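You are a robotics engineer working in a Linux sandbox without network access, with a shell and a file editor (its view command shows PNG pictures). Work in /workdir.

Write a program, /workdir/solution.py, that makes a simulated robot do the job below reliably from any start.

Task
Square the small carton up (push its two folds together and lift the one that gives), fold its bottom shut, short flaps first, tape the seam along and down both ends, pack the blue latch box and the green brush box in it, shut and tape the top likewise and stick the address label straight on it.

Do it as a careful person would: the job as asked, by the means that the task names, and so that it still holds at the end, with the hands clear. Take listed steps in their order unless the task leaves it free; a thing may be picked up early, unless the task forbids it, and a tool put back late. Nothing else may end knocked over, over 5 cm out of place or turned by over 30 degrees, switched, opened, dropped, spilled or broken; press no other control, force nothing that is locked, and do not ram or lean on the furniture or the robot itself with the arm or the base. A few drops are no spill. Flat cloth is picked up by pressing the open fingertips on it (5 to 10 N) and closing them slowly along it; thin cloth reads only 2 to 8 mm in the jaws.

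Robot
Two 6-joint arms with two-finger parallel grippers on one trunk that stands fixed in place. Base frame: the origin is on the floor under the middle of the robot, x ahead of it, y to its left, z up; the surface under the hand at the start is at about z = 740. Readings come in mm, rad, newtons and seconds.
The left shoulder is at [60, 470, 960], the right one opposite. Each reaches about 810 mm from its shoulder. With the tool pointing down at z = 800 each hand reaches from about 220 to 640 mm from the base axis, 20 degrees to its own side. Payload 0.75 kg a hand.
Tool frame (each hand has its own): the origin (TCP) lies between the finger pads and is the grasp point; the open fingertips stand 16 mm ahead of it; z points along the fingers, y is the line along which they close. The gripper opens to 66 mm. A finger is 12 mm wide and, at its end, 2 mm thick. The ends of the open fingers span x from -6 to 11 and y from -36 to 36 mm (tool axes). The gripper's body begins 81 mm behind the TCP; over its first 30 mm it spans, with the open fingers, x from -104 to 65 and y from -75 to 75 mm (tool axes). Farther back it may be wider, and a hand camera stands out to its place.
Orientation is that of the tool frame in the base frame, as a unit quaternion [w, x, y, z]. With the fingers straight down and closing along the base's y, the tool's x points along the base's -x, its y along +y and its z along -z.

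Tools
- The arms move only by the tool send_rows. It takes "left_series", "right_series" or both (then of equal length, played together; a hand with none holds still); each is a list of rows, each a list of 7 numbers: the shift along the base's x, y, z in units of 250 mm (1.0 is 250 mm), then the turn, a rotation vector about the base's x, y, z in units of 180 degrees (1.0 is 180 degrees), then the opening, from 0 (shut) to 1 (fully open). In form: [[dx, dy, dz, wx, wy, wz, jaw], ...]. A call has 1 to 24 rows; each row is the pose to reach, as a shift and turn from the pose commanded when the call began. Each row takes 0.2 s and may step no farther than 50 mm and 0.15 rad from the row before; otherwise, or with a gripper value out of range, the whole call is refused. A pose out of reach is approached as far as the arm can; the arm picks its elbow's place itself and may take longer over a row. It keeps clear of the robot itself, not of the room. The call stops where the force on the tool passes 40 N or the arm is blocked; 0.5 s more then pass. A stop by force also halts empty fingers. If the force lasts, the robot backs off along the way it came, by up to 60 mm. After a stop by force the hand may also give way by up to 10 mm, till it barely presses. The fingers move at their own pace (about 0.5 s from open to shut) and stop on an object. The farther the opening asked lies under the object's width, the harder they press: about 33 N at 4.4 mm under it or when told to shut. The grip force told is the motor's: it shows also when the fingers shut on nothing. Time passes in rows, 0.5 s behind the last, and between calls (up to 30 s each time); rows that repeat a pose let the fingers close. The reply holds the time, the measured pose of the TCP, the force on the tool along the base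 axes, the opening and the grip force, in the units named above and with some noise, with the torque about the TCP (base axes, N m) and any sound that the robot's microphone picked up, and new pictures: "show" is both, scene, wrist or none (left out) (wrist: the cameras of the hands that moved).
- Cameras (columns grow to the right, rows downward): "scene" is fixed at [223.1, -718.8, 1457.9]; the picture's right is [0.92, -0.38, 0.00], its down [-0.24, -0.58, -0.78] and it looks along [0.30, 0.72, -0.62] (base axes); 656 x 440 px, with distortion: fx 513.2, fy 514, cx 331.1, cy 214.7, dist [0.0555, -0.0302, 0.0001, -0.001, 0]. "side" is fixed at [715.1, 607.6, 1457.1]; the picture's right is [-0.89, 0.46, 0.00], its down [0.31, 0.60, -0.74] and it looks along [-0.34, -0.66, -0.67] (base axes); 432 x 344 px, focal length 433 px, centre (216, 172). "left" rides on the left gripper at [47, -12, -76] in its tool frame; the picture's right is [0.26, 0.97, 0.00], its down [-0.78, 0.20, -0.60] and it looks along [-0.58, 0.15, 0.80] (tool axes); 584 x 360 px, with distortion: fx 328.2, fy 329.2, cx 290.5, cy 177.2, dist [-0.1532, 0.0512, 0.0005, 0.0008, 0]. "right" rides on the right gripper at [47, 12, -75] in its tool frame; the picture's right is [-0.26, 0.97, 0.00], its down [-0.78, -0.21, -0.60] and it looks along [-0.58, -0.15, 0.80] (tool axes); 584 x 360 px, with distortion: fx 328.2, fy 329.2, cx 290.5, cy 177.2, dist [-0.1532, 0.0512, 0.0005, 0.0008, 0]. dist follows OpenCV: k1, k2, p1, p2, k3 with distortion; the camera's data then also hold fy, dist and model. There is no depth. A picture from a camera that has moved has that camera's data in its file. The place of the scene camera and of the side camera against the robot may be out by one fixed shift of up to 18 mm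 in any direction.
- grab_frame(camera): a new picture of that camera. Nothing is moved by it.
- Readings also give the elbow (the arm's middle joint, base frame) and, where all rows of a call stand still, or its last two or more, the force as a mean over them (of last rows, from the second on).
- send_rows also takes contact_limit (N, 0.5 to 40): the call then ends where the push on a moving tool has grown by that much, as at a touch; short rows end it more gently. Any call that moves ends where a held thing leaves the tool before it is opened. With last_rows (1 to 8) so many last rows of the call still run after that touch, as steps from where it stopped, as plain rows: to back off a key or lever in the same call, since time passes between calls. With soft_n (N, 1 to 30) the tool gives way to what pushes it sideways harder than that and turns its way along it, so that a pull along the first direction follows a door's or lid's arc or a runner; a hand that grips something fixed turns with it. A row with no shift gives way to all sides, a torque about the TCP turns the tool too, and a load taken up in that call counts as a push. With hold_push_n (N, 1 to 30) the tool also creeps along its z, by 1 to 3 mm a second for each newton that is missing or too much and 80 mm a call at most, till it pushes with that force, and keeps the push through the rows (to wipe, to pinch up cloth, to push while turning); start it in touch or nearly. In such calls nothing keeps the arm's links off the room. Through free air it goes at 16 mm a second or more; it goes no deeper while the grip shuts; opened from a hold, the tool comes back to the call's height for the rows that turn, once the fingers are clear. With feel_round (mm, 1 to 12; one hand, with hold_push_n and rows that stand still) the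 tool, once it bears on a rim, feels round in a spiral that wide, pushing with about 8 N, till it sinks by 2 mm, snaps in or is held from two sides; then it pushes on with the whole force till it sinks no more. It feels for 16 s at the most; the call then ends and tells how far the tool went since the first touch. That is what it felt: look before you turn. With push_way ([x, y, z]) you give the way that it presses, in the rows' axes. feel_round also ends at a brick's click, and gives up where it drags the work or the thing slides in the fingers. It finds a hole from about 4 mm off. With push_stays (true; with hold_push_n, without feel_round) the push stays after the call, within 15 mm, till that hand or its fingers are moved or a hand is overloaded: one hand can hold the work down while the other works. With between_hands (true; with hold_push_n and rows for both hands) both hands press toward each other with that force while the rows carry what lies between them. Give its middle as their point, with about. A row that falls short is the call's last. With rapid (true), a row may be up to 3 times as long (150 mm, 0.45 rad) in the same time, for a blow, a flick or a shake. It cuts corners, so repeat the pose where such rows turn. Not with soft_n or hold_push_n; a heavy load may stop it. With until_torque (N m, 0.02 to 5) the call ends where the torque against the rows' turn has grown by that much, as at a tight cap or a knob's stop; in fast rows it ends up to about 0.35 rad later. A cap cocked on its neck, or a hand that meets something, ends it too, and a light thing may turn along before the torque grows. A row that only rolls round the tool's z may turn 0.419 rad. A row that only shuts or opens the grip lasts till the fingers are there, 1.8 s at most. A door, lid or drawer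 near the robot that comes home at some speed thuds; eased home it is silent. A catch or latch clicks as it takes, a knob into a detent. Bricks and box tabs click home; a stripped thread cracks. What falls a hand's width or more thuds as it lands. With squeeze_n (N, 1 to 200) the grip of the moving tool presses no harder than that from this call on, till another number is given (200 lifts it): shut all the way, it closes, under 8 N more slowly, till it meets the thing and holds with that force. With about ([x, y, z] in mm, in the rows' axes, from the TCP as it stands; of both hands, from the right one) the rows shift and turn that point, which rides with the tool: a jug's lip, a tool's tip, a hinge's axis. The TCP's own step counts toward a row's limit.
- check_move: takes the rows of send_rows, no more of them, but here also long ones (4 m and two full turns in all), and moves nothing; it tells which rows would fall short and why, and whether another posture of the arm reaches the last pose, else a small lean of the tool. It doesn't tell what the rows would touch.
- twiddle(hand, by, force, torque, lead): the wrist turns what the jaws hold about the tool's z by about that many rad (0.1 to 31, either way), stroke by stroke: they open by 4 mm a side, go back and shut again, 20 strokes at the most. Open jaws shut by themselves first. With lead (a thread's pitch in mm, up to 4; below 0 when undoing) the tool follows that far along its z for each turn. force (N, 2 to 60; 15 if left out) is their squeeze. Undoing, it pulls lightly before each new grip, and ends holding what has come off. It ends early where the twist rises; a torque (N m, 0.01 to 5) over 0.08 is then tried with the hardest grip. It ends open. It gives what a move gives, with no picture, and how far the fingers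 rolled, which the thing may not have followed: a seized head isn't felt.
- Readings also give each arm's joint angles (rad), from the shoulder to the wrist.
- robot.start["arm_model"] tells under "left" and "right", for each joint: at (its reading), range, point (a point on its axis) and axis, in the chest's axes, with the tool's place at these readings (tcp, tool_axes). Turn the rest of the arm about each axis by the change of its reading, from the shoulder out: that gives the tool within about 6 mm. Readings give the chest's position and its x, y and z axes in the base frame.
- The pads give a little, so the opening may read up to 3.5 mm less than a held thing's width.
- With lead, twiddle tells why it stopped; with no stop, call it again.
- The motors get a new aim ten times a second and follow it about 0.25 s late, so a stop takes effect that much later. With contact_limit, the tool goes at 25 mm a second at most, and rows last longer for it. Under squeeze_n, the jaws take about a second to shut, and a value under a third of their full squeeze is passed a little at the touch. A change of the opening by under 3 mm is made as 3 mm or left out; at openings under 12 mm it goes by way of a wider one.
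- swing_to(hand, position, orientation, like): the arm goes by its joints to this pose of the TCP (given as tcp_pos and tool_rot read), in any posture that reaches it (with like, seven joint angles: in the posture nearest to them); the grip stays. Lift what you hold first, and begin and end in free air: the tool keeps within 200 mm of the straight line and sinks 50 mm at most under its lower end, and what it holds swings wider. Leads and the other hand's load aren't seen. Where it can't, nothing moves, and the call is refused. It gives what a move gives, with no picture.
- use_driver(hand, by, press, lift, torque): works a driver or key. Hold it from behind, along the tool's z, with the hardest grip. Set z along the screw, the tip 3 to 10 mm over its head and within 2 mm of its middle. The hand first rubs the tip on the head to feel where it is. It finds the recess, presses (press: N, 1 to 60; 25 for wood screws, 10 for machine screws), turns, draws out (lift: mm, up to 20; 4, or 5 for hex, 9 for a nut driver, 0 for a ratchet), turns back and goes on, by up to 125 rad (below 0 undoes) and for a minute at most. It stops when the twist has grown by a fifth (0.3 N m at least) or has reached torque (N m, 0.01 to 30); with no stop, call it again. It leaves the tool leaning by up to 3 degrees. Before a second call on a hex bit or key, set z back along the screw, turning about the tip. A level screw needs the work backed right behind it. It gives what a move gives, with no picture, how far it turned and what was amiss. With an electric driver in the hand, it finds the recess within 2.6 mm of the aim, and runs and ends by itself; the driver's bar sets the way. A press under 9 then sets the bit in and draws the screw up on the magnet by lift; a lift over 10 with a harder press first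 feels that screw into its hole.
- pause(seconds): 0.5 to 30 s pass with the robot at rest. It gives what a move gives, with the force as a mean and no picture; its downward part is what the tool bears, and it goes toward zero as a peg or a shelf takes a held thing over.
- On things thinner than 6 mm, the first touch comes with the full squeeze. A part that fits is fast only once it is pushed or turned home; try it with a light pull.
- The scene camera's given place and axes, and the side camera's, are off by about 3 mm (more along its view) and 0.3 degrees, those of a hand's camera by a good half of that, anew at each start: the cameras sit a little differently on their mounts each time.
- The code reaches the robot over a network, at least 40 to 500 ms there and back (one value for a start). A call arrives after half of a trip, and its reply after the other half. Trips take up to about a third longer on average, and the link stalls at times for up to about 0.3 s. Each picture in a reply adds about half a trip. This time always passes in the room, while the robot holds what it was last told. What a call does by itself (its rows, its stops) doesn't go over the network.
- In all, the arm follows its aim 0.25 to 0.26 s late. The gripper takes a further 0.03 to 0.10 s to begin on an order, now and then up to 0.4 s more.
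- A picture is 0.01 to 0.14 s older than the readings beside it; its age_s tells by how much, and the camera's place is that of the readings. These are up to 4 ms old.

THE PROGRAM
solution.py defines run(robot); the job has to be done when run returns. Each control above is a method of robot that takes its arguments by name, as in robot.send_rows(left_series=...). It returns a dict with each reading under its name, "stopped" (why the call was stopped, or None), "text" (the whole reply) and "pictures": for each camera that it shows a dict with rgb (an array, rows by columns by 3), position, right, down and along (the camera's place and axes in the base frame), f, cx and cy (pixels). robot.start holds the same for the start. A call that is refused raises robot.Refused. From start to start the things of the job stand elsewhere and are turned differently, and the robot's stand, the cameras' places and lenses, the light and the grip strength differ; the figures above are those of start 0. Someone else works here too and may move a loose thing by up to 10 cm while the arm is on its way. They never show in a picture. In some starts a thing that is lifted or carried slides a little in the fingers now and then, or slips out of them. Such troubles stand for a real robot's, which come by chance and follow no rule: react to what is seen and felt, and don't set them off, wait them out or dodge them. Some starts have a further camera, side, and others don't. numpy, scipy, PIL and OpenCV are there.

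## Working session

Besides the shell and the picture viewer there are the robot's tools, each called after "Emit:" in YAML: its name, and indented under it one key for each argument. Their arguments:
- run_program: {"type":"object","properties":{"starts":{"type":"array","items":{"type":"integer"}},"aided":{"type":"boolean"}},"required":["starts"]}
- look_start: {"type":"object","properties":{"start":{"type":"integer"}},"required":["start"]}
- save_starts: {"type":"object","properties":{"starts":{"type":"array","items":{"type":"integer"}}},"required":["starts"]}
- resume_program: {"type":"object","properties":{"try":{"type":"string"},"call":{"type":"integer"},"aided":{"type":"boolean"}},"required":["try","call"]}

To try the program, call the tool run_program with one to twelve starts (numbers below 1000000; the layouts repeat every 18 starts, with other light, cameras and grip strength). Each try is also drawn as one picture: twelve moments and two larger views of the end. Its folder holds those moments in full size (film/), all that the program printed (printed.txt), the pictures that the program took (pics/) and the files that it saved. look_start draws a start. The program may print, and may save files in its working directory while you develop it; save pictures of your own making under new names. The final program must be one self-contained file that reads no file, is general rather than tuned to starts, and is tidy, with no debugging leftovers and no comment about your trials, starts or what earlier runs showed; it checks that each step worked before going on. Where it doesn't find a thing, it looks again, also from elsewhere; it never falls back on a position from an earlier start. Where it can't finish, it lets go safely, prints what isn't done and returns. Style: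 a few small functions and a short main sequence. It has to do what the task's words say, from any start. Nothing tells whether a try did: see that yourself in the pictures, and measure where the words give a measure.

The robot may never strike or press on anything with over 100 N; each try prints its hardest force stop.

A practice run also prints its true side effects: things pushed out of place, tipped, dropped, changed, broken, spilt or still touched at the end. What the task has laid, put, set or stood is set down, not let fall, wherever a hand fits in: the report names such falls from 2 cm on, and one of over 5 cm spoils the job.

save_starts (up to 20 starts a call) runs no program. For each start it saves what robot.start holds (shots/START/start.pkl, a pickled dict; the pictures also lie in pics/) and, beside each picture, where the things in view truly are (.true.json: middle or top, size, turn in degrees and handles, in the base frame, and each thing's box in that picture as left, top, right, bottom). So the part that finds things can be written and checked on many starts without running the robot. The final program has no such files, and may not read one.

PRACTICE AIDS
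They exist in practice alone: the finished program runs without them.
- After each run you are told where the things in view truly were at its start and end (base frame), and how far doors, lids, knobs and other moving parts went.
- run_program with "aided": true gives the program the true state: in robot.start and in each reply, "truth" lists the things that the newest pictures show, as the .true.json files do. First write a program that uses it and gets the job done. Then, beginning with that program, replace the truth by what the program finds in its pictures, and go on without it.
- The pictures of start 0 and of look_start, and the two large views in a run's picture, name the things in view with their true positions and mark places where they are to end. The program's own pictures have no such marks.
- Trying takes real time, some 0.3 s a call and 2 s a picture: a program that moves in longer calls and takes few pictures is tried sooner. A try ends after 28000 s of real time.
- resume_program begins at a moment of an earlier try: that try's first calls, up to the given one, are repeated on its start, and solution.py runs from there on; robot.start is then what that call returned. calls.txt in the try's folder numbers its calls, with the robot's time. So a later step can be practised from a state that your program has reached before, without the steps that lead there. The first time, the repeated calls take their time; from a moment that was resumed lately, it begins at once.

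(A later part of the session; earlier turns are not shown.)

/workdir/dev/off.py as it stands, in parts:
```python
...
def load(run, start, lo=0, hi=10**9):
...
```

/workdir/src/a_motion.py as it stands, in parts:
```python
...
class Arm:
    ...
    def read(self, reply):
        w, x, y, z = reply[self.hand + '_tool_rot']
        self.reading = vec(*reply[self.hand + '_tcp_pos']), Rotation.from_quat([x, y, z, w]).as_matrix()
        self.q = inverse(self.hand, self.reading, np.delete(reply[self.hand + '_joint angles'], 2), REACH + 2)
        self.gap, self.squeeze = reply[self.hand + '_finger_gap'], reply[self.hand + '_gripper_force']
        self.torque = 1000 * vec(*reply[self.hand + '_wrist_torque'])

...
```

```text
truly, at the start (base frame, mm): small carton middle [417.0, -164.0, 742.0], turned -89.0 degrees; blue latch box middle [308.0, 44.0, 760.0], turned 72.0 degrees; small carton inside top [373.0, -166.0, 818.0], turned -89.0 degrees; green brush box middle [350.0, 192.0, 756.0], turned -92.0 degrees; address label middle [544.0, 39.0, 815.0], turned -84.0 degrees; small carton back bottom flap middle [332.0, -317.0, 751.0], turned to 0.0 degrees (shut 90.0, open 0.0); small carton back wall middle [421.0, -314.0, 751.0], turned to 178.0 degrees (shut 90.0, open 0.0); small carton right bottom flap middle [337.0, -352.0, 744.0], turned to -0.0 degrees (shut 90.0, open 0.0); small carton right wall middle [422.0, -350.0, 744.0], turned to 2.0 degrees (shut 90.0, open 0.0); small carton front bottom flap middle [329.0, -167.0, 742.0], turned to 0.0 degrees (shut 90.0, open 0.0); small carton left bottom flap middle [332.0, -131.0, 748.0], turned to 0.0 degrees (shut 90.0, open 0.0); small carton back top flap middle [510.0, -312.0, 751.0], turned to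 0.0 degrees (shut 90.0, open 0.0); small carton left wall middle [417.0, -129.0, 748.0], turned to 2.0 degrees (shut 90.0, open 0.0); small carton right top flap middle [507.0, -347.0, 744.0], turned to -0.0 degrees (shut 90.0, open 0.0); small carton front top flap middle [506.0, -162.0, 742.0], turned to 0.0 degrees (shut 90.0, open 0.0); small carton left top flap middle [501.0, -127.0, 748.0], turned to 0.0 degrees (shut 90.0, open 0.0)
truly, at the end (base frame, mm): small carton middle [300.0, -187.0, 793.0], turned 136.0 degrees; blue latch box middle [374.0, -105.0, 767.0], turned 45.0 degrees; small carton inside top [353.0, -132.0, 748.0], turned 136.0 degrees; address label middle [378.0, -103.0, 845.0], turned -133.0 degrees; small carton front top flap middle [326.0, -159.0, 843.0], turned to 90.2 degrees (shut 90.0, open 0.0); small carton left top flap middle [404.0, -182.0, 836.0], turned to 95.3 degrees (shut 90.0, open 0.0); small carton left wall middle [432.0, -208.0, 793.0], turned to 88.2 degrees (shut 90.0, open 0.0); small carton back top flap middle [377.0, -101.0, 843.0], turned to 90.5 degrees (shut 90.0, open 0.0); yellow tape gun middle [419.0, -560.0, 769.0], turned 11.0 degrees; small carton left bottom flap middle [404.0, -182.0, 746.0], turned to 89.7 degrees (shut 90.0, open 0.0); small carton front bottom flap middle [326.0, -159.0, 742.0], turned to 89.9 degrees (shut 90.0, open 0.0); small carton back wall middle [404.0, -73.0, 792.0], turned to 91.8 degrees (shut 90.0, open 0.0); small carton back bottom flap middle [377.0, -101.0, 742.0], turned to 89.9 degrees (shut 90.0, open 0.0)
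truly, parts that move: small carton back bottom flap turns from 90 (shut) to 0 (open) degrees: 0 at the start, -67.5 to 90.5 on the way, 89.9 at the end; small carton back wall turns from 90 (shut) to 0 (open) degrees: 178 at the start, 45 to 178 on the way, 91.8 at the end; small carton right bottom flap turns from 90 (shut) to 0 (open) degrees: -0 at the start, -5 to 158.7 on the way, 89.7 at the end; small carton right wall turns from 90 (shut) to 0 (open) degrees: 2 at the start, 2 to 135 on the way, 88.2 at the end; small carton front bottom flap turns from 90 (shut) to 0 (open) degrees: 0 at the start, -65.5 to 90.5 on the way, 89.9 at the end; small carton left bottom flap turns from 90 (shut) to 0 (open) degrees: 0 at the start, 0 to 164.3 on the way, 89.7 at the end; small carton back top flap turns from 90 (shut) to 0 (open) degrees: 0 at the start, -66.8 to 90.5 on the way, 90.5 at the end; small carton left wall turns from 90 (shut) to 0 (open) degrees: 2 at the start, 2 to 135 on the way, 88.2 at the end
Trying to tape the top: the tape gun has slipped out of the right hand.
Trying to put the tape gun back: the tape gun has slipped out of the right hand.
The carton is packed, taped and labelled.

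start 139: the program ran to its end; ended at 1579 s after 519 calls; force stops 0; side effects: none; picture: runs/062_start139/film.png
truly, at the start (base frame, mm): small carton middle [445.0, -55.0, 742.0], turned -90.0 degrees; blue latch box middle [562.0, 100.0, 760.0], turned -76.0 degrees; small carton inside top [400.0, -55.0, 818.0], turned -90.0 degrees; green brush box middle [321.0, 248.0, 756.0], turned -106.0 degrees; address label middle [550.0, 220.0, 815.0], turned -90.0 degrees; small carton left bottom flap middle [360.0, -20.0, 748.0], turned to 0.0 degrees (shut 90.0, open 0.0); small carton front bottom flap middle [356.0, -55.0, 742.0], turned to 0.0 degrees (shut 90.0, open 0.0); small carton back bottom flap middle [356.0, -205.0, 751.0], turned to 0.0 degrees (shut 90.0, open 0.0); small carton left wall middle [445.0, -20.0, 748.0], turned to 2.0 degrees (shut 90.0, open 0.0); small carton right bottom flap middle [360.0, -240.0, 744.0], turned to -0.0 degrees (shut 90.0, open 0.0); small carton back wall middle [445.0, -205.0, 751.0], turned to 178.0 degrees (shut 90.0, open 0.0); small carton right wall middle [445.0, -240.0, 744.0], turned to 2.0 degrees (shut 90.0, open 0.0); label feeder middle [576.0, 220.0, 777.0], turned -90.0 degrees; small carton left top flap middle [530.0, -20.0, 748.0], turned to 0.0 degrees (shut 90.0, open 0.0); small carton front top flap middle [534.0, -55.0, 742.0], turned to 0.0 degrees (shut 90.0, open 0.0); small carton back top flap middle [534.0, -205.0, 751.0], turned to 0.0 degrees (shut 90.0, open 0.0)
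truly, at the end (base frame, mm): small carton middle [347.0, -148.0, 793.0], turned 134.0 degrees; blue latch box middle [426.0, -69.0, 767.0], turned -139.0 degrees; small carton inside top [403.0, -95.0, 748.0], turned 134.0 degrees; green brush box middle [372.0, -113.0, 763.0], turned 42.0 degrees; address label middle [428.0, -73.0, 845.0], turned -136.0 degrees; small carton front top flap middle [375.0, -122.0, 843.0], turned to 90.1 degrees (shut 90.0, open 0.0); small carton left top flap middle [450.0, -147.0, 835.0], turned to 96.4 degrees (shut 90.0, open 0.0); yellow tape gun middle [466.0, -480.0, 769.0], turned 11.0 degrees; small carton left wall middle [478.0, -174.0, 792.0], turned to 87.5 degrees (shut 90.0, open 0.0); small carton back top flap middle [426.0, -64.0, 843.0], turned to 90.4 degrees (shut 90.0, open 0.0); small carton front bottom flap middle [375.0, -122.0, 742.0], turned to 89.9 degrees (shut 90.0, open 0.0); small carton left bottom flap middle [450.0, -147.0, 746.0], turned to 89.7 degrees (shut 90.0, open 0.0); label feeder middle [576.0, 220.0, 777.0], turned -90.0 degrees; small carton back wall middle [454.0, -38.0, 792.0], turned to 92.5 degrees (shut 90.0, open 0.0); small carton back bottom flap middle [426.0, -64.0, 742.0], turned to 89.9 degrees (shut 90.0, open 0.0); small carton right bottom flap middle [351.0, -38.0, 746.0], turned to 89.7 degrees (shut 90.0, open 0.0)
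truly, parts that move: small carton left bottom flap turns from 90 (shut) to 0 (open) degrees: 0 at the start, 0 to 165.2 on the way, 89.7 at the end; small carton front bottom flap turns from 90 (shut) to 0 (open) degrees: 0 at the start, -66.4 to 90.5 on the way, 89.9 at the end; small carton back bottom flap turns from 90 (shut) to 0 (open) degrees: 0 at the start, -67.2 to 90.4 on the way, 89.9 at the end; small carton left wall turns from 90 (shut) to 0 (open) degrees: 2 at the start, 2 to 135 on the way, 87.5 at the end; small carton right bottom flap turns from 90 (shut) to 0 (open) degrees: -0 at the start, -4.8 to 159.5 on the way, 89.7 at the end; small carton back wall turns from 90 (shut) to 0 (open) degrees: 178 at the start, 45 to 178 on the way, 92.5 at the end; small carton right wall turns from 90 (shut) to 0 (open) degrees: 2 at the start, 2 to 135 on the way, 87.5 at the end; small carton left top flap turns from 90 (shut) to 0 (open) degrees: 0 at the start, 0 to 165 on the way, 96.4 at the end
The carton is packed, taped and labelled.

start 140: the program ran to its end; ended at 1402 s after 528 calls; force stops 0; side effects: none; picture: runs/062_start140/film.png
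truly, at the start (base frame, mm): small carton middle [407.0, -192.0, 742.0], turned -63.0 degrees; blue latch box middle [315.0, 27.0, 760.0], turned -166.0 degrees; small carton inside top [367.0, -213.0, 818.0], turned -63.0 degrees; green brush box middle [440.0, 23.0, 756.0], turned -16.0 degrees; address label middle [573.0, 47.0, 815.0], turned -113.0 degrees; small carton back bottom flap middle [396.0, -366.0, 751.0], turned to 0.0 degrees (shut 90.0, open 0.0); small carton front bottom flap middle [328.0, -233.0, 742.0], turned to 0.0 degrees (shut 90.0, open 0.0); small carton left bottom flap middle [315.0, -200.0, 748.0], turned to 0.0 degrees (shut 90.0, open 0.0); small carton back wall middle [475.0, -325.0, 751.0], turned to 178.0 degrees (shut 90.0, open 0.0); small carton left wall middle [391.0, -161.0, 748.0], turned to 2.0 degrees (shut 90.0, open 0.0); small carton back top flap middle [554.0, -285.0, 751.0], turned to 0.0 degrees (shut 90.0, open 0.0); small carton front top flap middle [486.0, -151.0, 742.0], turned to 0.0 degrees (shut 90.0, open 0.0); small carton left top flap middle [466.0, -122.0, 748.0], turned to 0.0 degrees (shut 90.0, open 0.0); yellow tape gun middle [520.0, -548.0, 769.0], turned 21.0 degrees; label feeder middle [597.0, 37.0, 777.0], turned -113.0 degrees
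truly, at the end (base frame, mm): small carton middle [342.0, -152.0, 793.0], turned 136.0 degrees; blue latch box middle [414.0, -65.0, 767.0], turned -136.0 degrees; small carton inside top [396.0, -98.0, 748.0], turned 136.0 degrees; green brush box middle [363.0, -116.0, 762.0], turned 45.0 degrees; address label middle [421.0, -70.0, 845.0], turned -134.0 degrees; small carton front top flap middle [369.0, -125.0, 843.0], turned to 90.1 degrees (shut 90.0, open 0.0); small carton left top flap middle [445.0, -148.0, 836.0], turned to 94.9 degrees (shut 90.0, open 0.0); small carton left wall middle [474.0, -173.0, 792.0], turned to 87.5 degrees (shut 90.0, open 0.0); small carton back top flap middle [418.0, -66.0, 843.0], turned to 90.3 degrees (shut 90.0, open 0.0); small carton front bottom flap middle [369.0, -125.0, 742.0], turned to 90.0 degrees (shut 90.0, open 0.0); small carton right top flap middle [342.0, -43.0, 837.0], turned to 93.5 degrees (shut 90.0, open 0.0); small carton left bottom flap middle [445.0, -148.0, 745.0], turned to 89.7 degrees (shut 90.0, open 0.0); yellow tape gun middle [527.0, -549.0, 769.0], turned 21.0 degrees; small carton right wall middle [314.0, -17.0, 792.0], turned to 87.5 degrees (shut 90.0, open 0.0); small carton back wall middle [445.0, -38.0, 792.0], turned to 92.5 degrees (shut 90.0, open 0.0); small carton back bottom flap middle [418.0, -66.0, 742.0], turned to 90.0 degrees (shut 90.0, open 0.0)
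truly, parts that move: small carton back bottom flap turns from 90 (shut) to 0 (open) degrees: 0 at the start, -68 to 90.4 on the way, 90 at the end; small carton front bottom flap turns from 90 (shut) to 0 (open) degrees: 0 at the start, -66.3 to 90.5 on the way, 90 at the end; small carton left bottom flap turns from 90 (shut) to 0 (open) degrees: 0 at the start, 0 to 164 on the way, 89.7 at the end; small carton back wall turns from 90 (shut) to 0 (open) degrees: 178 at the start, 45 to 178 on the way, 92.5 at the end; small carton left wall turns from 90 (shut) to 0 (open) degrees: 2 at the start, 2 to 135 on the way, 87.5 at the end; small carton back top flap turns from 90 (shut) to 0 (open) degrees: 0 at the start, -67.9 to 90.4 on the way, 90.3 at the end; small carton front top flap turns from 90 (shut) to 0 (open) degrees: 0 at the start, -67.8 to 90.4 on the way, 90.1 at the end; small carton left top flap turns from 90 (shut) to 0 (open) degrees: 0 at the start, 0 to 164 on the way, 94.9 at the end
The carton is packed, taped and labelled.

start 141: the program ran to its end; ended at 1407 s after 534 calls; force stops 0; side effects: none; picture: runs/062_start141/film.png
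truly, at the start (base frame, mm): small carton middle [445.0, -55.0, 742.0], turned -90.0 degrees; blue latch box middle [333.0, 174.0, 760.0], turned 91.0 degrees; small carton inside top [400.0, -55.0, 818.0], turned -90.0 degrees; green brush box middle [441.0, 223.0, 756.0], turned -109.0 degrees; address label middle [550.0, 220.0, 815.0], turned -90.0 degrees; small carton left bottom flap middle [360.0, -20.0, 748.0], turned to 0.0 degrees (shut 90.0, open 0.0); small carton front bottom flap middle [356.0, -55.0, 742.0], turned to 0.0 degrees (shut 90.0, open 0.0); small carton left wall middle [445.0, -20.0, 748.0], turned to 2.0 degrees (shut 90.0, open 0.0); small carton back bottom flap middle [356.0, -205.0, 751.0], turned to 0.0 degrees (shut 90.0, open 0.0); small carton back wall middle [445.0, -205.0, 751.0], turned to 178.0 degrees (shut 90.0, open 0.0); small carton right bottom flap middle [360.0, -240.0, 744.0], turned to -0.0 degrees (shut 90.0, open 0.0); small carton left top flap middle [530.0, -20.0, 748.0], turned to 0.0 degrees (shut 90.0, open 0.0); small carton front top flap middle [534.0, -55.0, 742.0], turned to 0.0 degrees (shut 90.0, open 0.0); small carton right wall middle [445.0, -240.0, 744.0], turned to 2.0 degrees (shut 90.0, open 0.0); label feeder middle [576.0, 220.0, 777.0], turned -90.0 degrees; small carton back top flap middle [534.0, -205.0, 751.0], turned to 0.0 degrees (shut 90.0, open 0.0)
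truly, at the end (base frame, mm): small carton middle [343.0, -149.0, 793.0], turned 135.0 degrees; blue latch box middle [418.0, -64.0, 767.0], turned -138.0 degrees; small carton inside top [397.0, -95.0, 748.0], turned 135.0 degrees; green brush box middle [371.0, -116.0, 763.0], turned -136.0 degrees; address label middle [419.0, -71.0, 845.0], turned -135.0 degrees; small carton front top flap middle [369.0, -122.0, 843.0], turned to 90.2 degrees (shut 90.0, open 0.0); small carton left top flap middle [447.0, -146.0, 836.0], turned to 95.6 degrees (shut 90.0, open 0.0); yellow tape gun middle [471.0, -479.0, 769.0], turned 9.0 degrees; small carton left wall middle [475.0, -172.0, 792.0], turned to 88.1 degrees (shut 90.0, open 0.0); small carton back top flap middle [421.0, -64.0, 843.0], turned to 90.4 degrees (shut 90.0, open 0.0); small carton front bottom flap middle [369.0, -122.0, 742.0], turned to 89.9 degrees (shut 90.0, open 0.0); small carton right top flap middle [343.0, -40.0, 837.0], turned to 93.2 degrees (shut 90.0, open 0.0); small carton left bottom flap middle [447.0, -146.0, 746.0], turned to 89.7 degrees (shut 90.0, open 0.0); label feeder middle [576.0, 220.0, 777.0], turned -90.0 degrees; small carton right wall middle [315.0, -14.0, 792.0], turned to 88.1 degrees (shut 90.0, open 0.0); small carton back wall middle [447.0, -37.0, 792.0], turned to 91.9 degrees (shut 90.0, open 0.0)
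truly, parts that move: small carton left bottom flap turns from 90 (shut) to 0 (open) degrees: 0 at the start, 0 to 163.7 on the way, 89.7 at the end; small carton front bottom flap turns from 90 (shut) to 0 (open) degrees: 0 at the start, -66.8 to 90.5 on the way, 89.9 at the end; small carton left wall turns from 90 (shut) to 0 (open) degrees: 2 at the start, 2 to 135 on the way, 88.1 at the end; small carton back bottom flap turns from 90 (shut) to 0 (open) degrees: 0 at the start, -66.7 to 90.4 on the way, 89.9 at the end; small carton back wall turns from 90 (shut) to 0 (open) degrees: 178 at the start, 45 to 178 on the way, 91.9 at the end; small carton right bottom flap turns from 90 (shut) to 0 (open) degrees: -0 at the start, -4.1 to 160.1 on the way, 89.7 at the end; small carton left top flap turns from 90 (shut) to 0 (open) degrees: 0 at the start, 0 to 164.9 on the way, 95.6 at the end; small carton front top flap turns from 90 (shut) to 0 (open) degrees: 0 at the start, -67.4 to 90.5 on the way, 90.2 at the end
The carton is packed, taped and labelled.
```

```bash
cd /workdir; ls runs/062_start130 runs/062_start130/film; ls runs/062_start130/pics | wc -l; ls runs/062_start130/pics | tail -20; python3 -c "
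from PIL import Image
import glob
print(Image.open('runs/062_start130/film.png').size)
for f in sorted(glob.glob('runs/062_start130/film/*.png')): print(f, Image.open(f).size)"
```

```text
runs/062_start130:
calls.txt
film
film.png
pics
printed.txt
solution.py

runs/062_start130/film:
00_0s.png
01_46s.png
02_98s.png
03_148s.png
04_251s.png
05_355s.png
06_547s.png
07_753s.png
08_932s.png
09_1092s.png
10_1346s.png
11_1536s.png
136
472_right.json
472_right.png
475_right.json
475_right.png
480_right.json
480_right.png
492_left.json
492_left.png
542_left.json
542_left.png
543_right.json
543_right.png
545_left.json
545_left.png
547_right.json
547_right.png
554_left.json
554_left.png
594_right.json
594_right.png
(1280, 1000)
runs/062_start130/film/00_0s.png (640, 400)
runs/062_start130/film/01_46s.png (640, 400)
runs/062_start130/film/02_98s.png (640, 400)
runs/062_start130/film/03_148s.png (640, 400)
runs/062_start130/film/04_251s.png (640, 400)
runs/062_start130/film/05_355s.png (640, 400)
runs/062_start130/film/06_547s.png (640, 400)
runs/062_start130/film/07_753s.png (640, 400)
runs/062_start130/film/08_932s.png (640, 400)
runs/062_start130/film/09_1092s.png (640, 400)
runs/062_start130/film/10_1346s.png (640, 400)
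runs/062_start130/film/11_1536s.png (640, 400)
```

View /workdir/runs/062_start130/film.png

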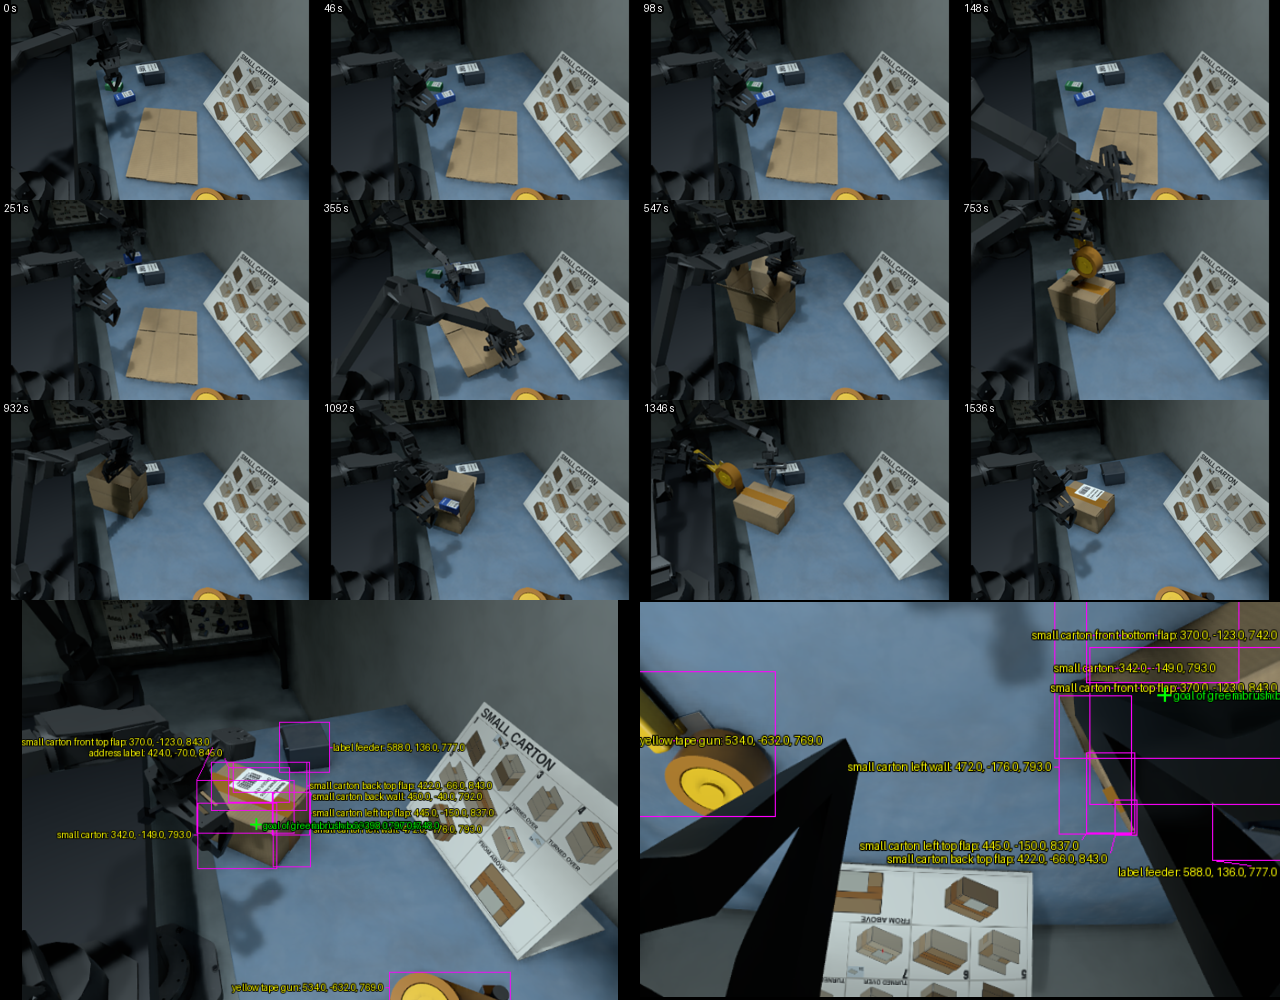

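```bash
cd /workdir; cat > tmp/ends.py <<'E'
import sys, glob, numpy as np, cv2
run=sys.argv[1]; starts=sys.argv[2].split(',')
tiles=[]
for s in starts:
    im=cv2.imread(sorted(glob.glob(f'runs/{run}_start{s}/film/*.png'))[-1])
    # find white label near the middle
    sub=im[110:300,150:380]
    t=cv2.resize(sub,None,fx=1.8,fy=1.8,interpolation=cv2.INTER_CUBIC)
    t=np.clip(t.astype(float)*(200/np.percentile(t,97)),0,255).astype(np.uint8)
    cv2.putText(t,s,(5,20),0,.7,(0,255,255),2); tiles.append(t)
while len(tiles)%4: tiles.append(tiles[0]*0)
cv2.imwrite('tmp/a.png',np.vstack([np.hstack(tiles[i:i+4]) for i in range(0,len(tiles),4)]))
E
python3 tmp/ends.py 062 130,131,132,133,134,135,136,137,138,139,140,141; cat tmp/wall.py; head -5 runs/062_start130/calls.txt; grep -n "def taped\|def tape\|def check_tape\|def tape_" solution.py
```

```text
# wall.py run starts : rectified end walls and top, as the checking pictures show them
import sys; sys.path.insert(0,'/workdir/dev')
from off import *
import os
run=int(sys.argv[1]); rows=[]
for start in map(int,sys.argv[2].split(',')):
    arms,views,_=load(run,start); d='/workdir/runs/%03d_start%d/'%(run,start); row=[]
    for m in (7,14):
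        if not os.path.exists(d+'mark_%d.pkl'%m): row+=[np.zeros((230,100,3),np.uint8)]*2; continue
        M=pickle.load(open(d+'mark_%d.pkl'%m,'rb')); c=M['found']['carton']; c=S.Thing(c['centre'],c['heading'])
        for h in S.HANDS:
            v=[v for v in views if 'tape_shows' in v.who and v.arm.hand==h and v.n<=M['n']][-1]; s=S.SIDE[h]
            P=np.array([[c.at(s*min(113.5,113.5+t),a,S.TOP-max(t,0)) for a in range(-50,50)] for t in range(-120,110)])
            px=v.project(P); im=np.stack([S.sample(v.rgb[...,k],px,1) for k in (2,1,0)],-1)
            for sl in (slice(0,120),slice(120,230)): im[sl]=(im[sl]/np.median(im[sl],axis=(0,1)))**2*140
            im=np.uint8(np.clip(im,0,255)); im[120::25,:8]=(0,0,255); im[:,-1]=0; cv2.putText(im,'%d%s%s'%(start,'bt'[m>7],h[0]),(1,12),0,.45,(255,0,0),1); row.append(im)
    rows+=row
tile(rows,12,1.35)
1 4.0 s send_rows
2 7.8 s send_rows
3 11.5 s send_rows
4 11.8 s grab_frame
5 15.7 s send_rows
494:def tape_gun():
1043:def tape_pose(carton, along, up, pitch, lead=0., grip=GRIP):
1814:def tape_shows(b, hand, carton):
1836:def tape(b):
```

View /workdir/tmp/a.png

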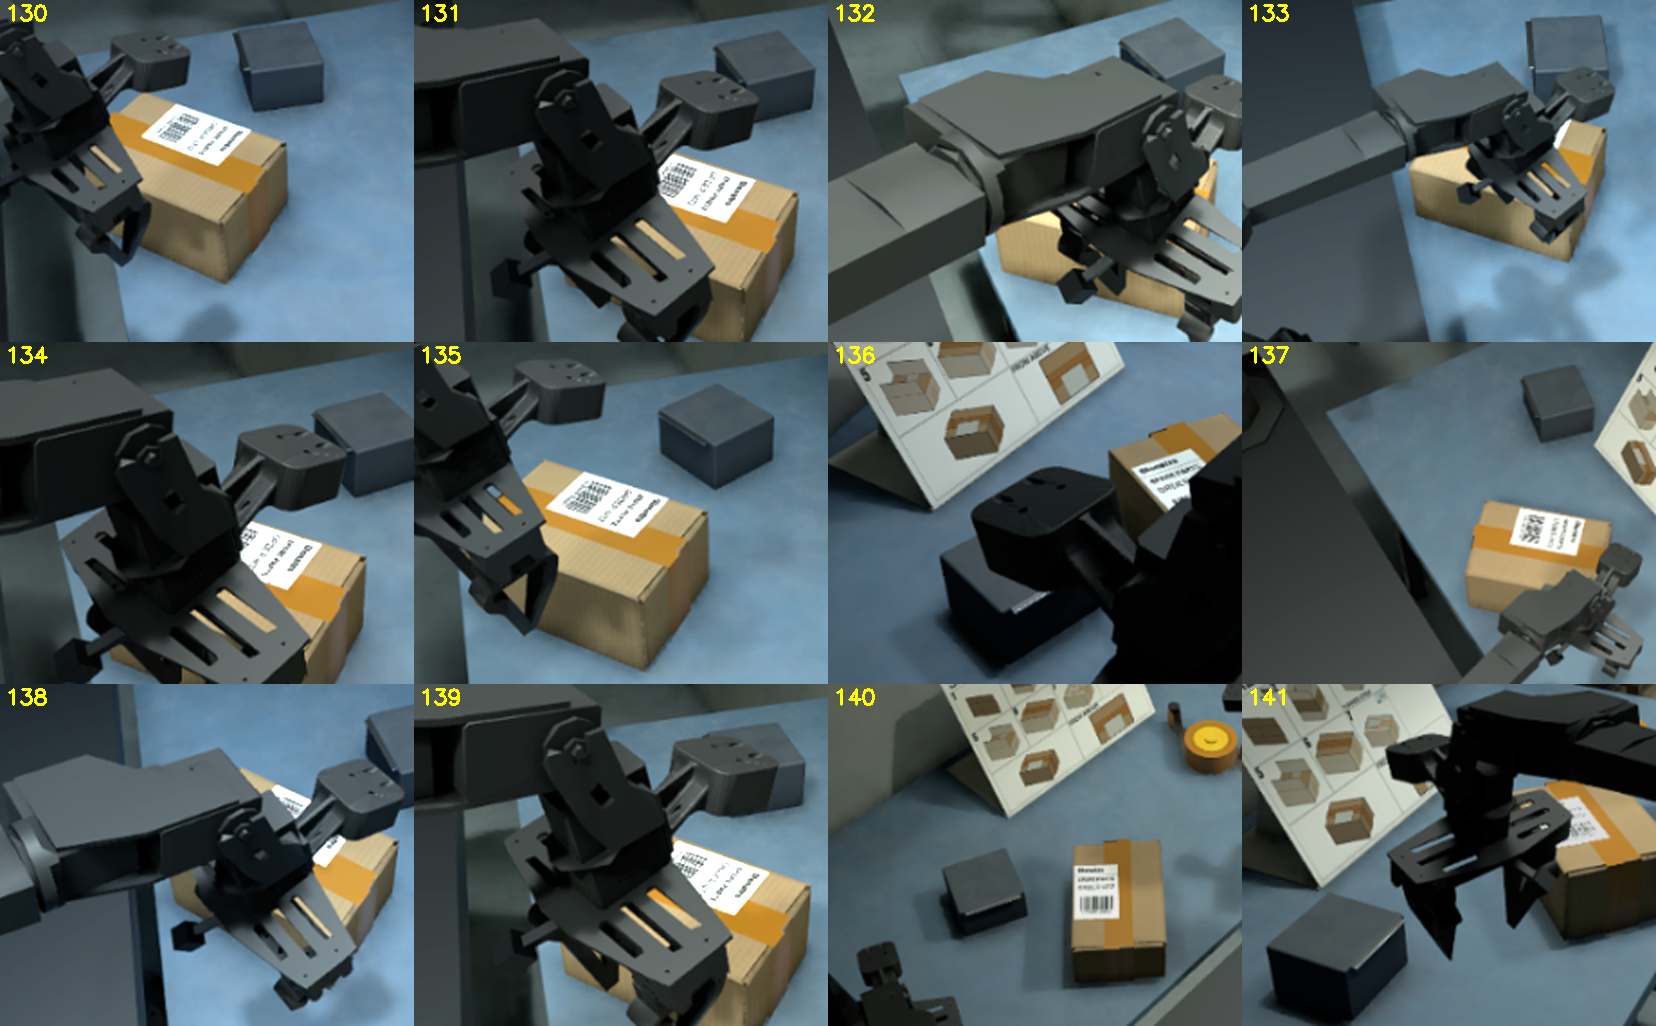

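```bash
cd /workdir; sed -n 1814,1870p solution.py; ls runs/062_start131/pics | grep png | tr '\n' ' '; cat runs/062_start131/pics/$(ls runs/062_start131/pics | grep json | tail -1); grep -n "class View" -A45 solution.py; sed -n 1,40p dev/off.py
```

```text
def tape_shows(b, hand, carton):
    """Whether a hand's camera sees tape, redder or glossier than card, from the seam's middle to well down that hand's end."""
    def tone(along, down, across):
        points = [carton.at(SIDE[hand] * along, across + a, TOP - down - d) for a, d in grid(range(-8, 9, 4), (-1, 0, 1))]
        pixels = view.project(np.array(points))
        return np.median(sample(tones, pixels, 1)) if sample(np.uint8(view.free), pixels).all() else np.nan

    target = carton.at(SIDE[hand] * LONG / 2, 0, 15)
    side = side_toward(hand, target, -SIDE[hand] * carton.along)
    spots = [(along, 0) for along in range(103, 0, -20)] + [(LONG / 2 + BOARD, down) for down in (15, 28)]
    for view in look(b, [hand], target, 260, 48, 0.75 * side):
        tones = cv2.blur(np.log(view.rgb) @ (1.25, -1, 0), (3, 3))
        if any(tone(*spot, 0) < (tone(*spot, -45) + tone(*spot, 45)) / 2 + 0.042 for spot in spots):
            return False
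    return True


def is_taped(b):
    carton = locate(b, HANDS, b.found[CARTON])
    return min(carton.angles[[1, 3]]) > 68 and all(tape_shows(b, hand, carton) for hand in HANDS)


def tape(b):
    """Tapes the seam along and down both ends, while the left hand holds the flaps down."""
    if b.tries and is_taped(b):
        return
    carton = b.found[CARTON]
    skew = np.clip(carton.angles[0] - 90, -2.5, 2.5)
    b.home('left')
    take_gun(b)
    gauge_gun(b, carton)
    b.travel({'left': roof_pose(carton, 85)}, {'left': 1})
    b.trim('left')
    hold_down(b, roof_pose(carton), 0.5)
    carton = note(b, bent(carton, 90, 90, 90, 90, 90))
    start_tape(b, carton, skew)
    b.shift({'left': 25 * Z}, 10, push={'left': 0 * Z})
    b.shift({'left': 30 * Z + 50 * carton.along + 40 * carton.across}, 25)
    b.travel({'left': side_pose(carton, 50, 30)}, {'left': 0})
    hold_down(b, side_pose(carton), 0)
    cut_tape(b, end_of(carton, 'left', skew), *draw_tape(b, carton))
    b.shift({'left': 25 * Z}, 10, push={'left': 0 * Z})
    b.shift({'left': 60 * Z + 130 * carton.across + 30 * carton.along}, 30, {'left': 1})
    b.home('left')
    put_back(b, 'right')
    check(is_taped(b), 'the tape does not run along the seam and down both ends')


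# ---------------------------------------------------------------- turning the carton over

def turn_over(b):
    """Clamps the carton between two opposite edges, turns it onto its bottom and carries it to where it is packed."""
    def both(*way):
        return {h: [clamp_pose(carton, h, *p) for p in way] for h in HANDS}

    def pressing(force, yaw=0):
        return {h: -SIDE[h] * force * flat(carton.heading - diagonal + yaw) for h in HANDS}
000_left.png 000_right.png 000_scene.png 000_side.png 005_right.png 008_right.png 015_left.png 017_left.png 020_left.png 025_left.png 029_left.png 034_left.png 037_left.png 039_left.png 045_left.png 047_left.png 053_right.png 056_right.png 060_right.png 065_right.png 068_right.png 070_right.png 074_right.png 082_left.png 103_right.png 138_left.png 139_right.png 157_left.png 158_right.png 175_left.png 176_right.png 208_left.png 209_right.png 222_left.png 223_right.png 228_right.png 243_left.png 296_left.png 297_right.png 299_left.png 302_right.png 321_left.png 322_right.png 332_left.png 333_right.png 351_left.png 352_right.png 358_left.png 377_left.png 384_left.png 402_left.png 431_left.png 432_right.png 446_left.png 447_right.png 452_right.png 466_left.png 518_left.png 519_right.png 521_left.png 523_right.png 531_left.png 571_right.png {"position": [427.2, -73.9, 1154.9], "right": [0.9762, -0.2137, -0.036], "down": [-0.2096, -0.9732, 0.095], "along": [-0.0553, -0.0852, -0.9949], "f": 328.2, "cx": 290.5, "cy": 177.2, "fy": 329.2, "dist": [-0.1532, 0.0512, 0.0005, 0.0008, 0], "model": "radial", "age_s": 0.02}560:class View:
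561-    """A picture of a hand's camera, undistorted and sorted by colour."""
562-
563-    def __init__(self, arm, picture):
564-        R = axes_of(picture) @ arm.lens[1].T
565-        self.arm, self.askew = arm, np.zeros(6)
566-        self.q = inverse(arm.hand, (picture['position'] - R @ arm.lens[0], R), arm.q, REACH + 2)
567-        self.aim()
568-        own = np.array([[picture['f'], 0, picture['cx']], [0, picture['fy'], picture['cy']], [0, 0, 1]])
569-        new = np.array([[FOCAL, 0, SIZE[0] / 2], [0, FOCAL, SIZE[1] / 2], [0, 0, 1]])
570-        maps = cv2.initUndistortRectifyMap(own, vec(*picture['dist']), None, new, SIZE, cv2.CV_32FC1)
571-        smooth = cv2.GaussianBlur(np.float32(picture['rgb']) + 8, (0, 0), 0.8)
572-        rgb = cv2.remap(smooth, *maps, cv2.INTER_LINEAR, borderValue=(np.nan,) * 3)
573-        p, R = forward(arm.hand, self.q + arm.offset)
574-        fingers = self.draw([p + (FINGER + arm.gap / 2 * Y) * (1, side, 1) @ R.T for side in (1, -1)])
575-        self.free = np.isfinite(rgb[..., 0]) & (cv2.dilate(fingers, np.ones((11, 11))) == 0)
576-        self.rgb = np.nan_to_num(rgb, nan=8)
577-        tint = np.log(self.rgb[..., ::2] / self.rgb[..., 1:2])
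578-        table = self.free & (np.linalg.norm(tint - COLOURS['table'], axis=2) < 0.13) & (self.rgb[..., 1] > 55)
579-        if table.sum() > 5000:
580-            arm.casts.append([*np.median(tint[table], axis=0) - COLOURS['table'], np.percentile(self.rgb[table][:, 1], 70)])
581-        *cast, level = np.median(arm.casts or [(0, 0, 130)], axis=0)
582-        tint, self.bright = tint - cast, self.rgb[..., 1] / level
583-        kind = np.argmin([np.linalg.norm(tint - c, axis=2) for c in COLOURS.values()], axis=0)
584-        kind[(self.bright > 0.7) & (tint[..., 1] > 0.29)] = list(COLOURS).index('blue')    # a sheen makes it paler
585-        self.shows = {name: self.free & (kind == i) for i, name in enumerate(COLOURS)}
586-        self.shows['white'] = self.shows['grey'] & (self.bright > 0.85)
587-        self.shows['grey'] &= ~self.shows['white'] & (self.rgb[..., 1] > 24)
588-        for name in ('blue', 'green'):
589-            self.fill(name)
590-        self.shows['paper'] = (self.shows['white'] | self.shows['grey']) & patches(self.shows['white'])    # print and shadows too
591-
592-    def fill(self, colour):
593-        """Gives the stickers and print on a box the colour of the box."""
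594-        mask = patches(self.shows[colour])
595-        for name in ('table', 'grey', 'white', 'tan'):
596-            self.shows[name] &= ~mask
597-        self.shows[colour] |= self.free & mask
598-
599-    def aim(self):
600-        """Works out where the camera truly was."""
601-        p, R = forward(self.arm.hand, self.q + self.arm.offset)
602-        askew = self.arm.askew + self.askew
603-        self.place, self.axes = p + R @ (self.arm.lens[0] + askew[:3]), R @ self.arm.lens[1] @ turn(askew[3:])
604-
605-    def project(self, points):
"""offline loading of views"""
import sys, glob, pickle, json, types, time
import numpy as np, cv2
S = types.ModuleType('S')
for f in sorted(glob.glob('/workdir/src/[a-d]_*.py')): exec(compile(open(f).read(), f, 'exec'), S.__dict__)
np.set_printoptions(precision=1, suppress=True, linewidth=200)
def calls(d):
    f = open(d + '/calls.pkl', 'rb'); out = []
    try:
        while 1: out.append(pickle.load(f))
    except EOFError: return out
def load(run, start, lo=0, hi=10**9):
    d = '/workdir/runs/%03d_start%d' % (run, start) if isinstance(run, int) else run; C = calls(d)
    st = pickle.load(open('/workdir/shots/%d/start.pkl' % start, 'rb')) if 'left' not in C[0][2].get('pictures', {}) else C[0][2]
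    arms = {h: S.Arm(h, st) for h in S.HANDS}; views = []; truth = {}
    marks = sorted(glob.glob(d + '/mark_*.pkl')) or sorted(glob.glob('/workdir/runs/*_start%d/mark_1.pkl' % start))
    if marks:
        for h in S.HANDS: arms[h].lens = pickle.load(open(marks[-1], 'rb'))['arms'][h]['lens']
    files = {h: [f for f in sorted(glob.glob(d + '/pics/*_%s.png' % h))] for h in S.HANDS}
    pos = {f: json.load(open(f[:-4] + '.json'))['position'] for h in files for f in files[h]}
    for i, (n, k, r, x) in enumerate(C):
        truth.update({t['name']: t for t in r.get('truth', [])})
        if 'left_tcp_pos' in r:
            for a in arms.values(): a.read(r)
        if n == 'grab_frame' and k['camera'] in S.HANDS:
            h = k['camera']; p = dict(r['pictures'][h]); f = [f for f in files[h] if np.allclose(pos[f], p['position'], atol=.11)][0]; files[h].remove(f)
            num = x['n'] if x else i
            if not lo <= num <= hi: continue
            if x: arms[h].offset, arms[h].askew = x['cal'][h]
            p['rgb'] = cv2.imread(f)[:, :, ::-1]; v = S.View(arms[h], p); v.who, v.file, v.picture, v.n, v.truth = x and [w[0] for w in x['who']], f, p, num, dict(truth); views.append(v)
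    return arms, views, truth
PAL = dict(table=(150, 110, 70), grey=(70, 70, 70), tan=(110, 160, 200), blue=(255, 0, 0), green=(0, 200, 0), yellow=(0, 255, 255), orange=(0, 120, 255), white=(255, 255, 255))
def classes(v):
    im = np.uint8(v.rgb[:, :, ::-1] * .96).copy()
    for n, c in PAL.items(): im[v.shows[n]] = c
    return im
def tile(ims, cols, scale, out='/workdir/tmp/a.png'):
    ims = list(ims); ims += [np.zeros_like(ims[0])] * (-len(ims) % cols)
    cv2.imwrite(out, cv2.resize(np.vstack([np.hstack(ims[i:i + cols]) for i in range(0, len(ims), cols)]), None, fx=scale, fy=scale, interpolation=cv2.INTER_AREA if scale < 1 else cv2.INTER_CUBIC))
def overlay(v, *solids, gamma=.7):
```

```bash
cd /workdir; cat > tmp/tapes.py <<'E'
import sys, glob, json, numpy as np, cv2
run=sys.argv[1]; starts=sys.argv[2].split(',')
rows=[]
for s in starts:
    fs=sorted(glob.glob(f'runs/{run}_start{s}/pics/*_left.png')+glob.glob(f'runs/{run}_start{s}/pics/*_right.png'))
    J=[json.load(open(f[:-4]+'.json')) for f in fs]
    n=[int(f.split('/')[-1][:3]) if f.split('/')[-1][3]=='_' else int(f.split('/')[-1][:4]) for f in fs]
    sel=[]
    for i in range(3,len(fs)):
        if [f.split('_')[-1][0] for f in fs[i-3:i+1]]==list('lrlr') and n[i-2]==n[i-3]+1 and n[i]>n[i-1]+1 and n[i]-n[i-3]<14 and n[i]>200: sel.append(i)
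    print(s,[(n[i-1],n[i],round(J[i-1]['along'][2],2),round(J[i]['along'][2],2)) for i in sel])
    for i in sel:
        for k in (i-1,i):
            im=cv2.imread(fs[k])[0:330,142:442].astype(float)
            im=np.uint8(np.clip((im/np.percentile(im,96,axis=(0,1)).max())**1.15*255,0,255))
            cv2.putText(im,f'{s} {n[k]}{fs[k].split("_")[-1][0]}',(4,16),0,.55,(0,255,255),2); rows.append(im)
C=int(sys.argv[3]) if len(sys.argv)>3 else 4
while len(rows)%C: rows.append(rows[0]*0)
cv2.imwrite('tmp/a.png',np.vstack([np.hstack(rows[i:i+C]) for i in range(0,len(rows),C)]))
E
python3 tmp/tapes.py 062 130,131,132,133,134,135,136,137,138,139,140,141 >&2;  python3 tmp/tapes.py 062 130,131,132,133 4 >/dev/null
```

```text
130 [(329, 332, -0.58, -0.74), (545, 547, -0.56, -0.7)]
131 [(299, 302, -0.61, -0.63), (521, 523, -0.54, -0.74)]
132 [(326, 328, -0.64, -0.65), (543, 546, -0.56, -0.76)]
133 [(332, 334, -0.62, -0.68), (550, 552, -0.62, -0.77)]
134 [(302, 304, -0.6, -0.54), (518, 520, -0.57, -0.54)]
135 [(327, 329, -0.6, -0.62), (582, 584, -0.57, -0.76)]
136 [(332, 335, -0.56, -0.63), (618, 620, -0.53, -0.59)]
137 [(301, 304, -0.6, -0.69), (526, 528, -0.57, -0.79)]
138 [(338, 340, -0.62, -0.67), (560, 563, -0.59, -0.54)]
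139 [(311, 314, -0.62, -0.64), (525, 527, -0.56, -0.65)]
140 [(320, 322, -0.6, -0.76), (531, 533, -0.6, -0.72)]
141 [(321, 323, -0.65, -0.67), (536, 539, -0.58, -0.73)]
```

View /workdir/tmp/a.png

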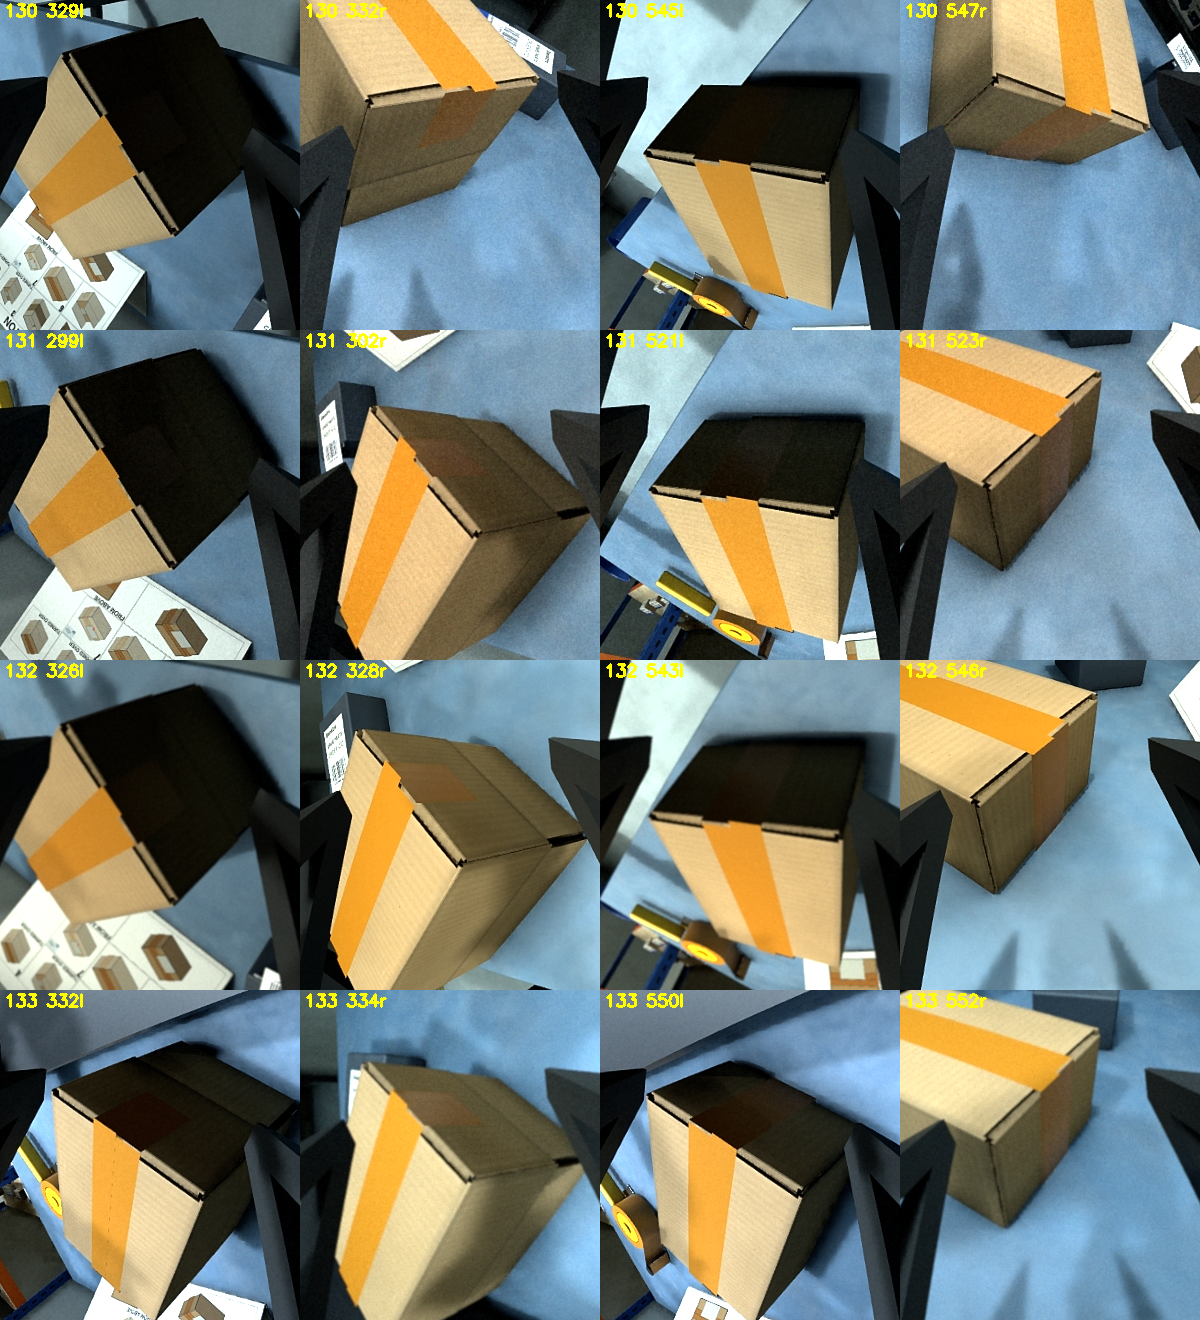

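```bash
cd /workdir; python3 - <<'E'
s=open('tmp/tapes.py').read()
s=s.replace("im=np.uint8(np.clip((im/np.percentile(im,96,axis=(0,1)).max())**1.15*255,0,255))",
"im=cv2.GaussianBlur(im,(0,0),1.)+3; g=im.mean(2,keepdims=True); im=np.uint8(np.clip((im/g)**1.5*(g/np.percentile(g,96))**.35*190,0,255)); im=cv2.resize(im,None,fx=.7,fy=.7,interpolation=cv2.INTER_AREA)")
open('tmp/tapes.py','w').write(s)
E
python3 tmp/tapes.py 062 130,131,132,133,134,135,136,137,138,139,140,141 8 >/dev/null
```

```text
(no output)
```

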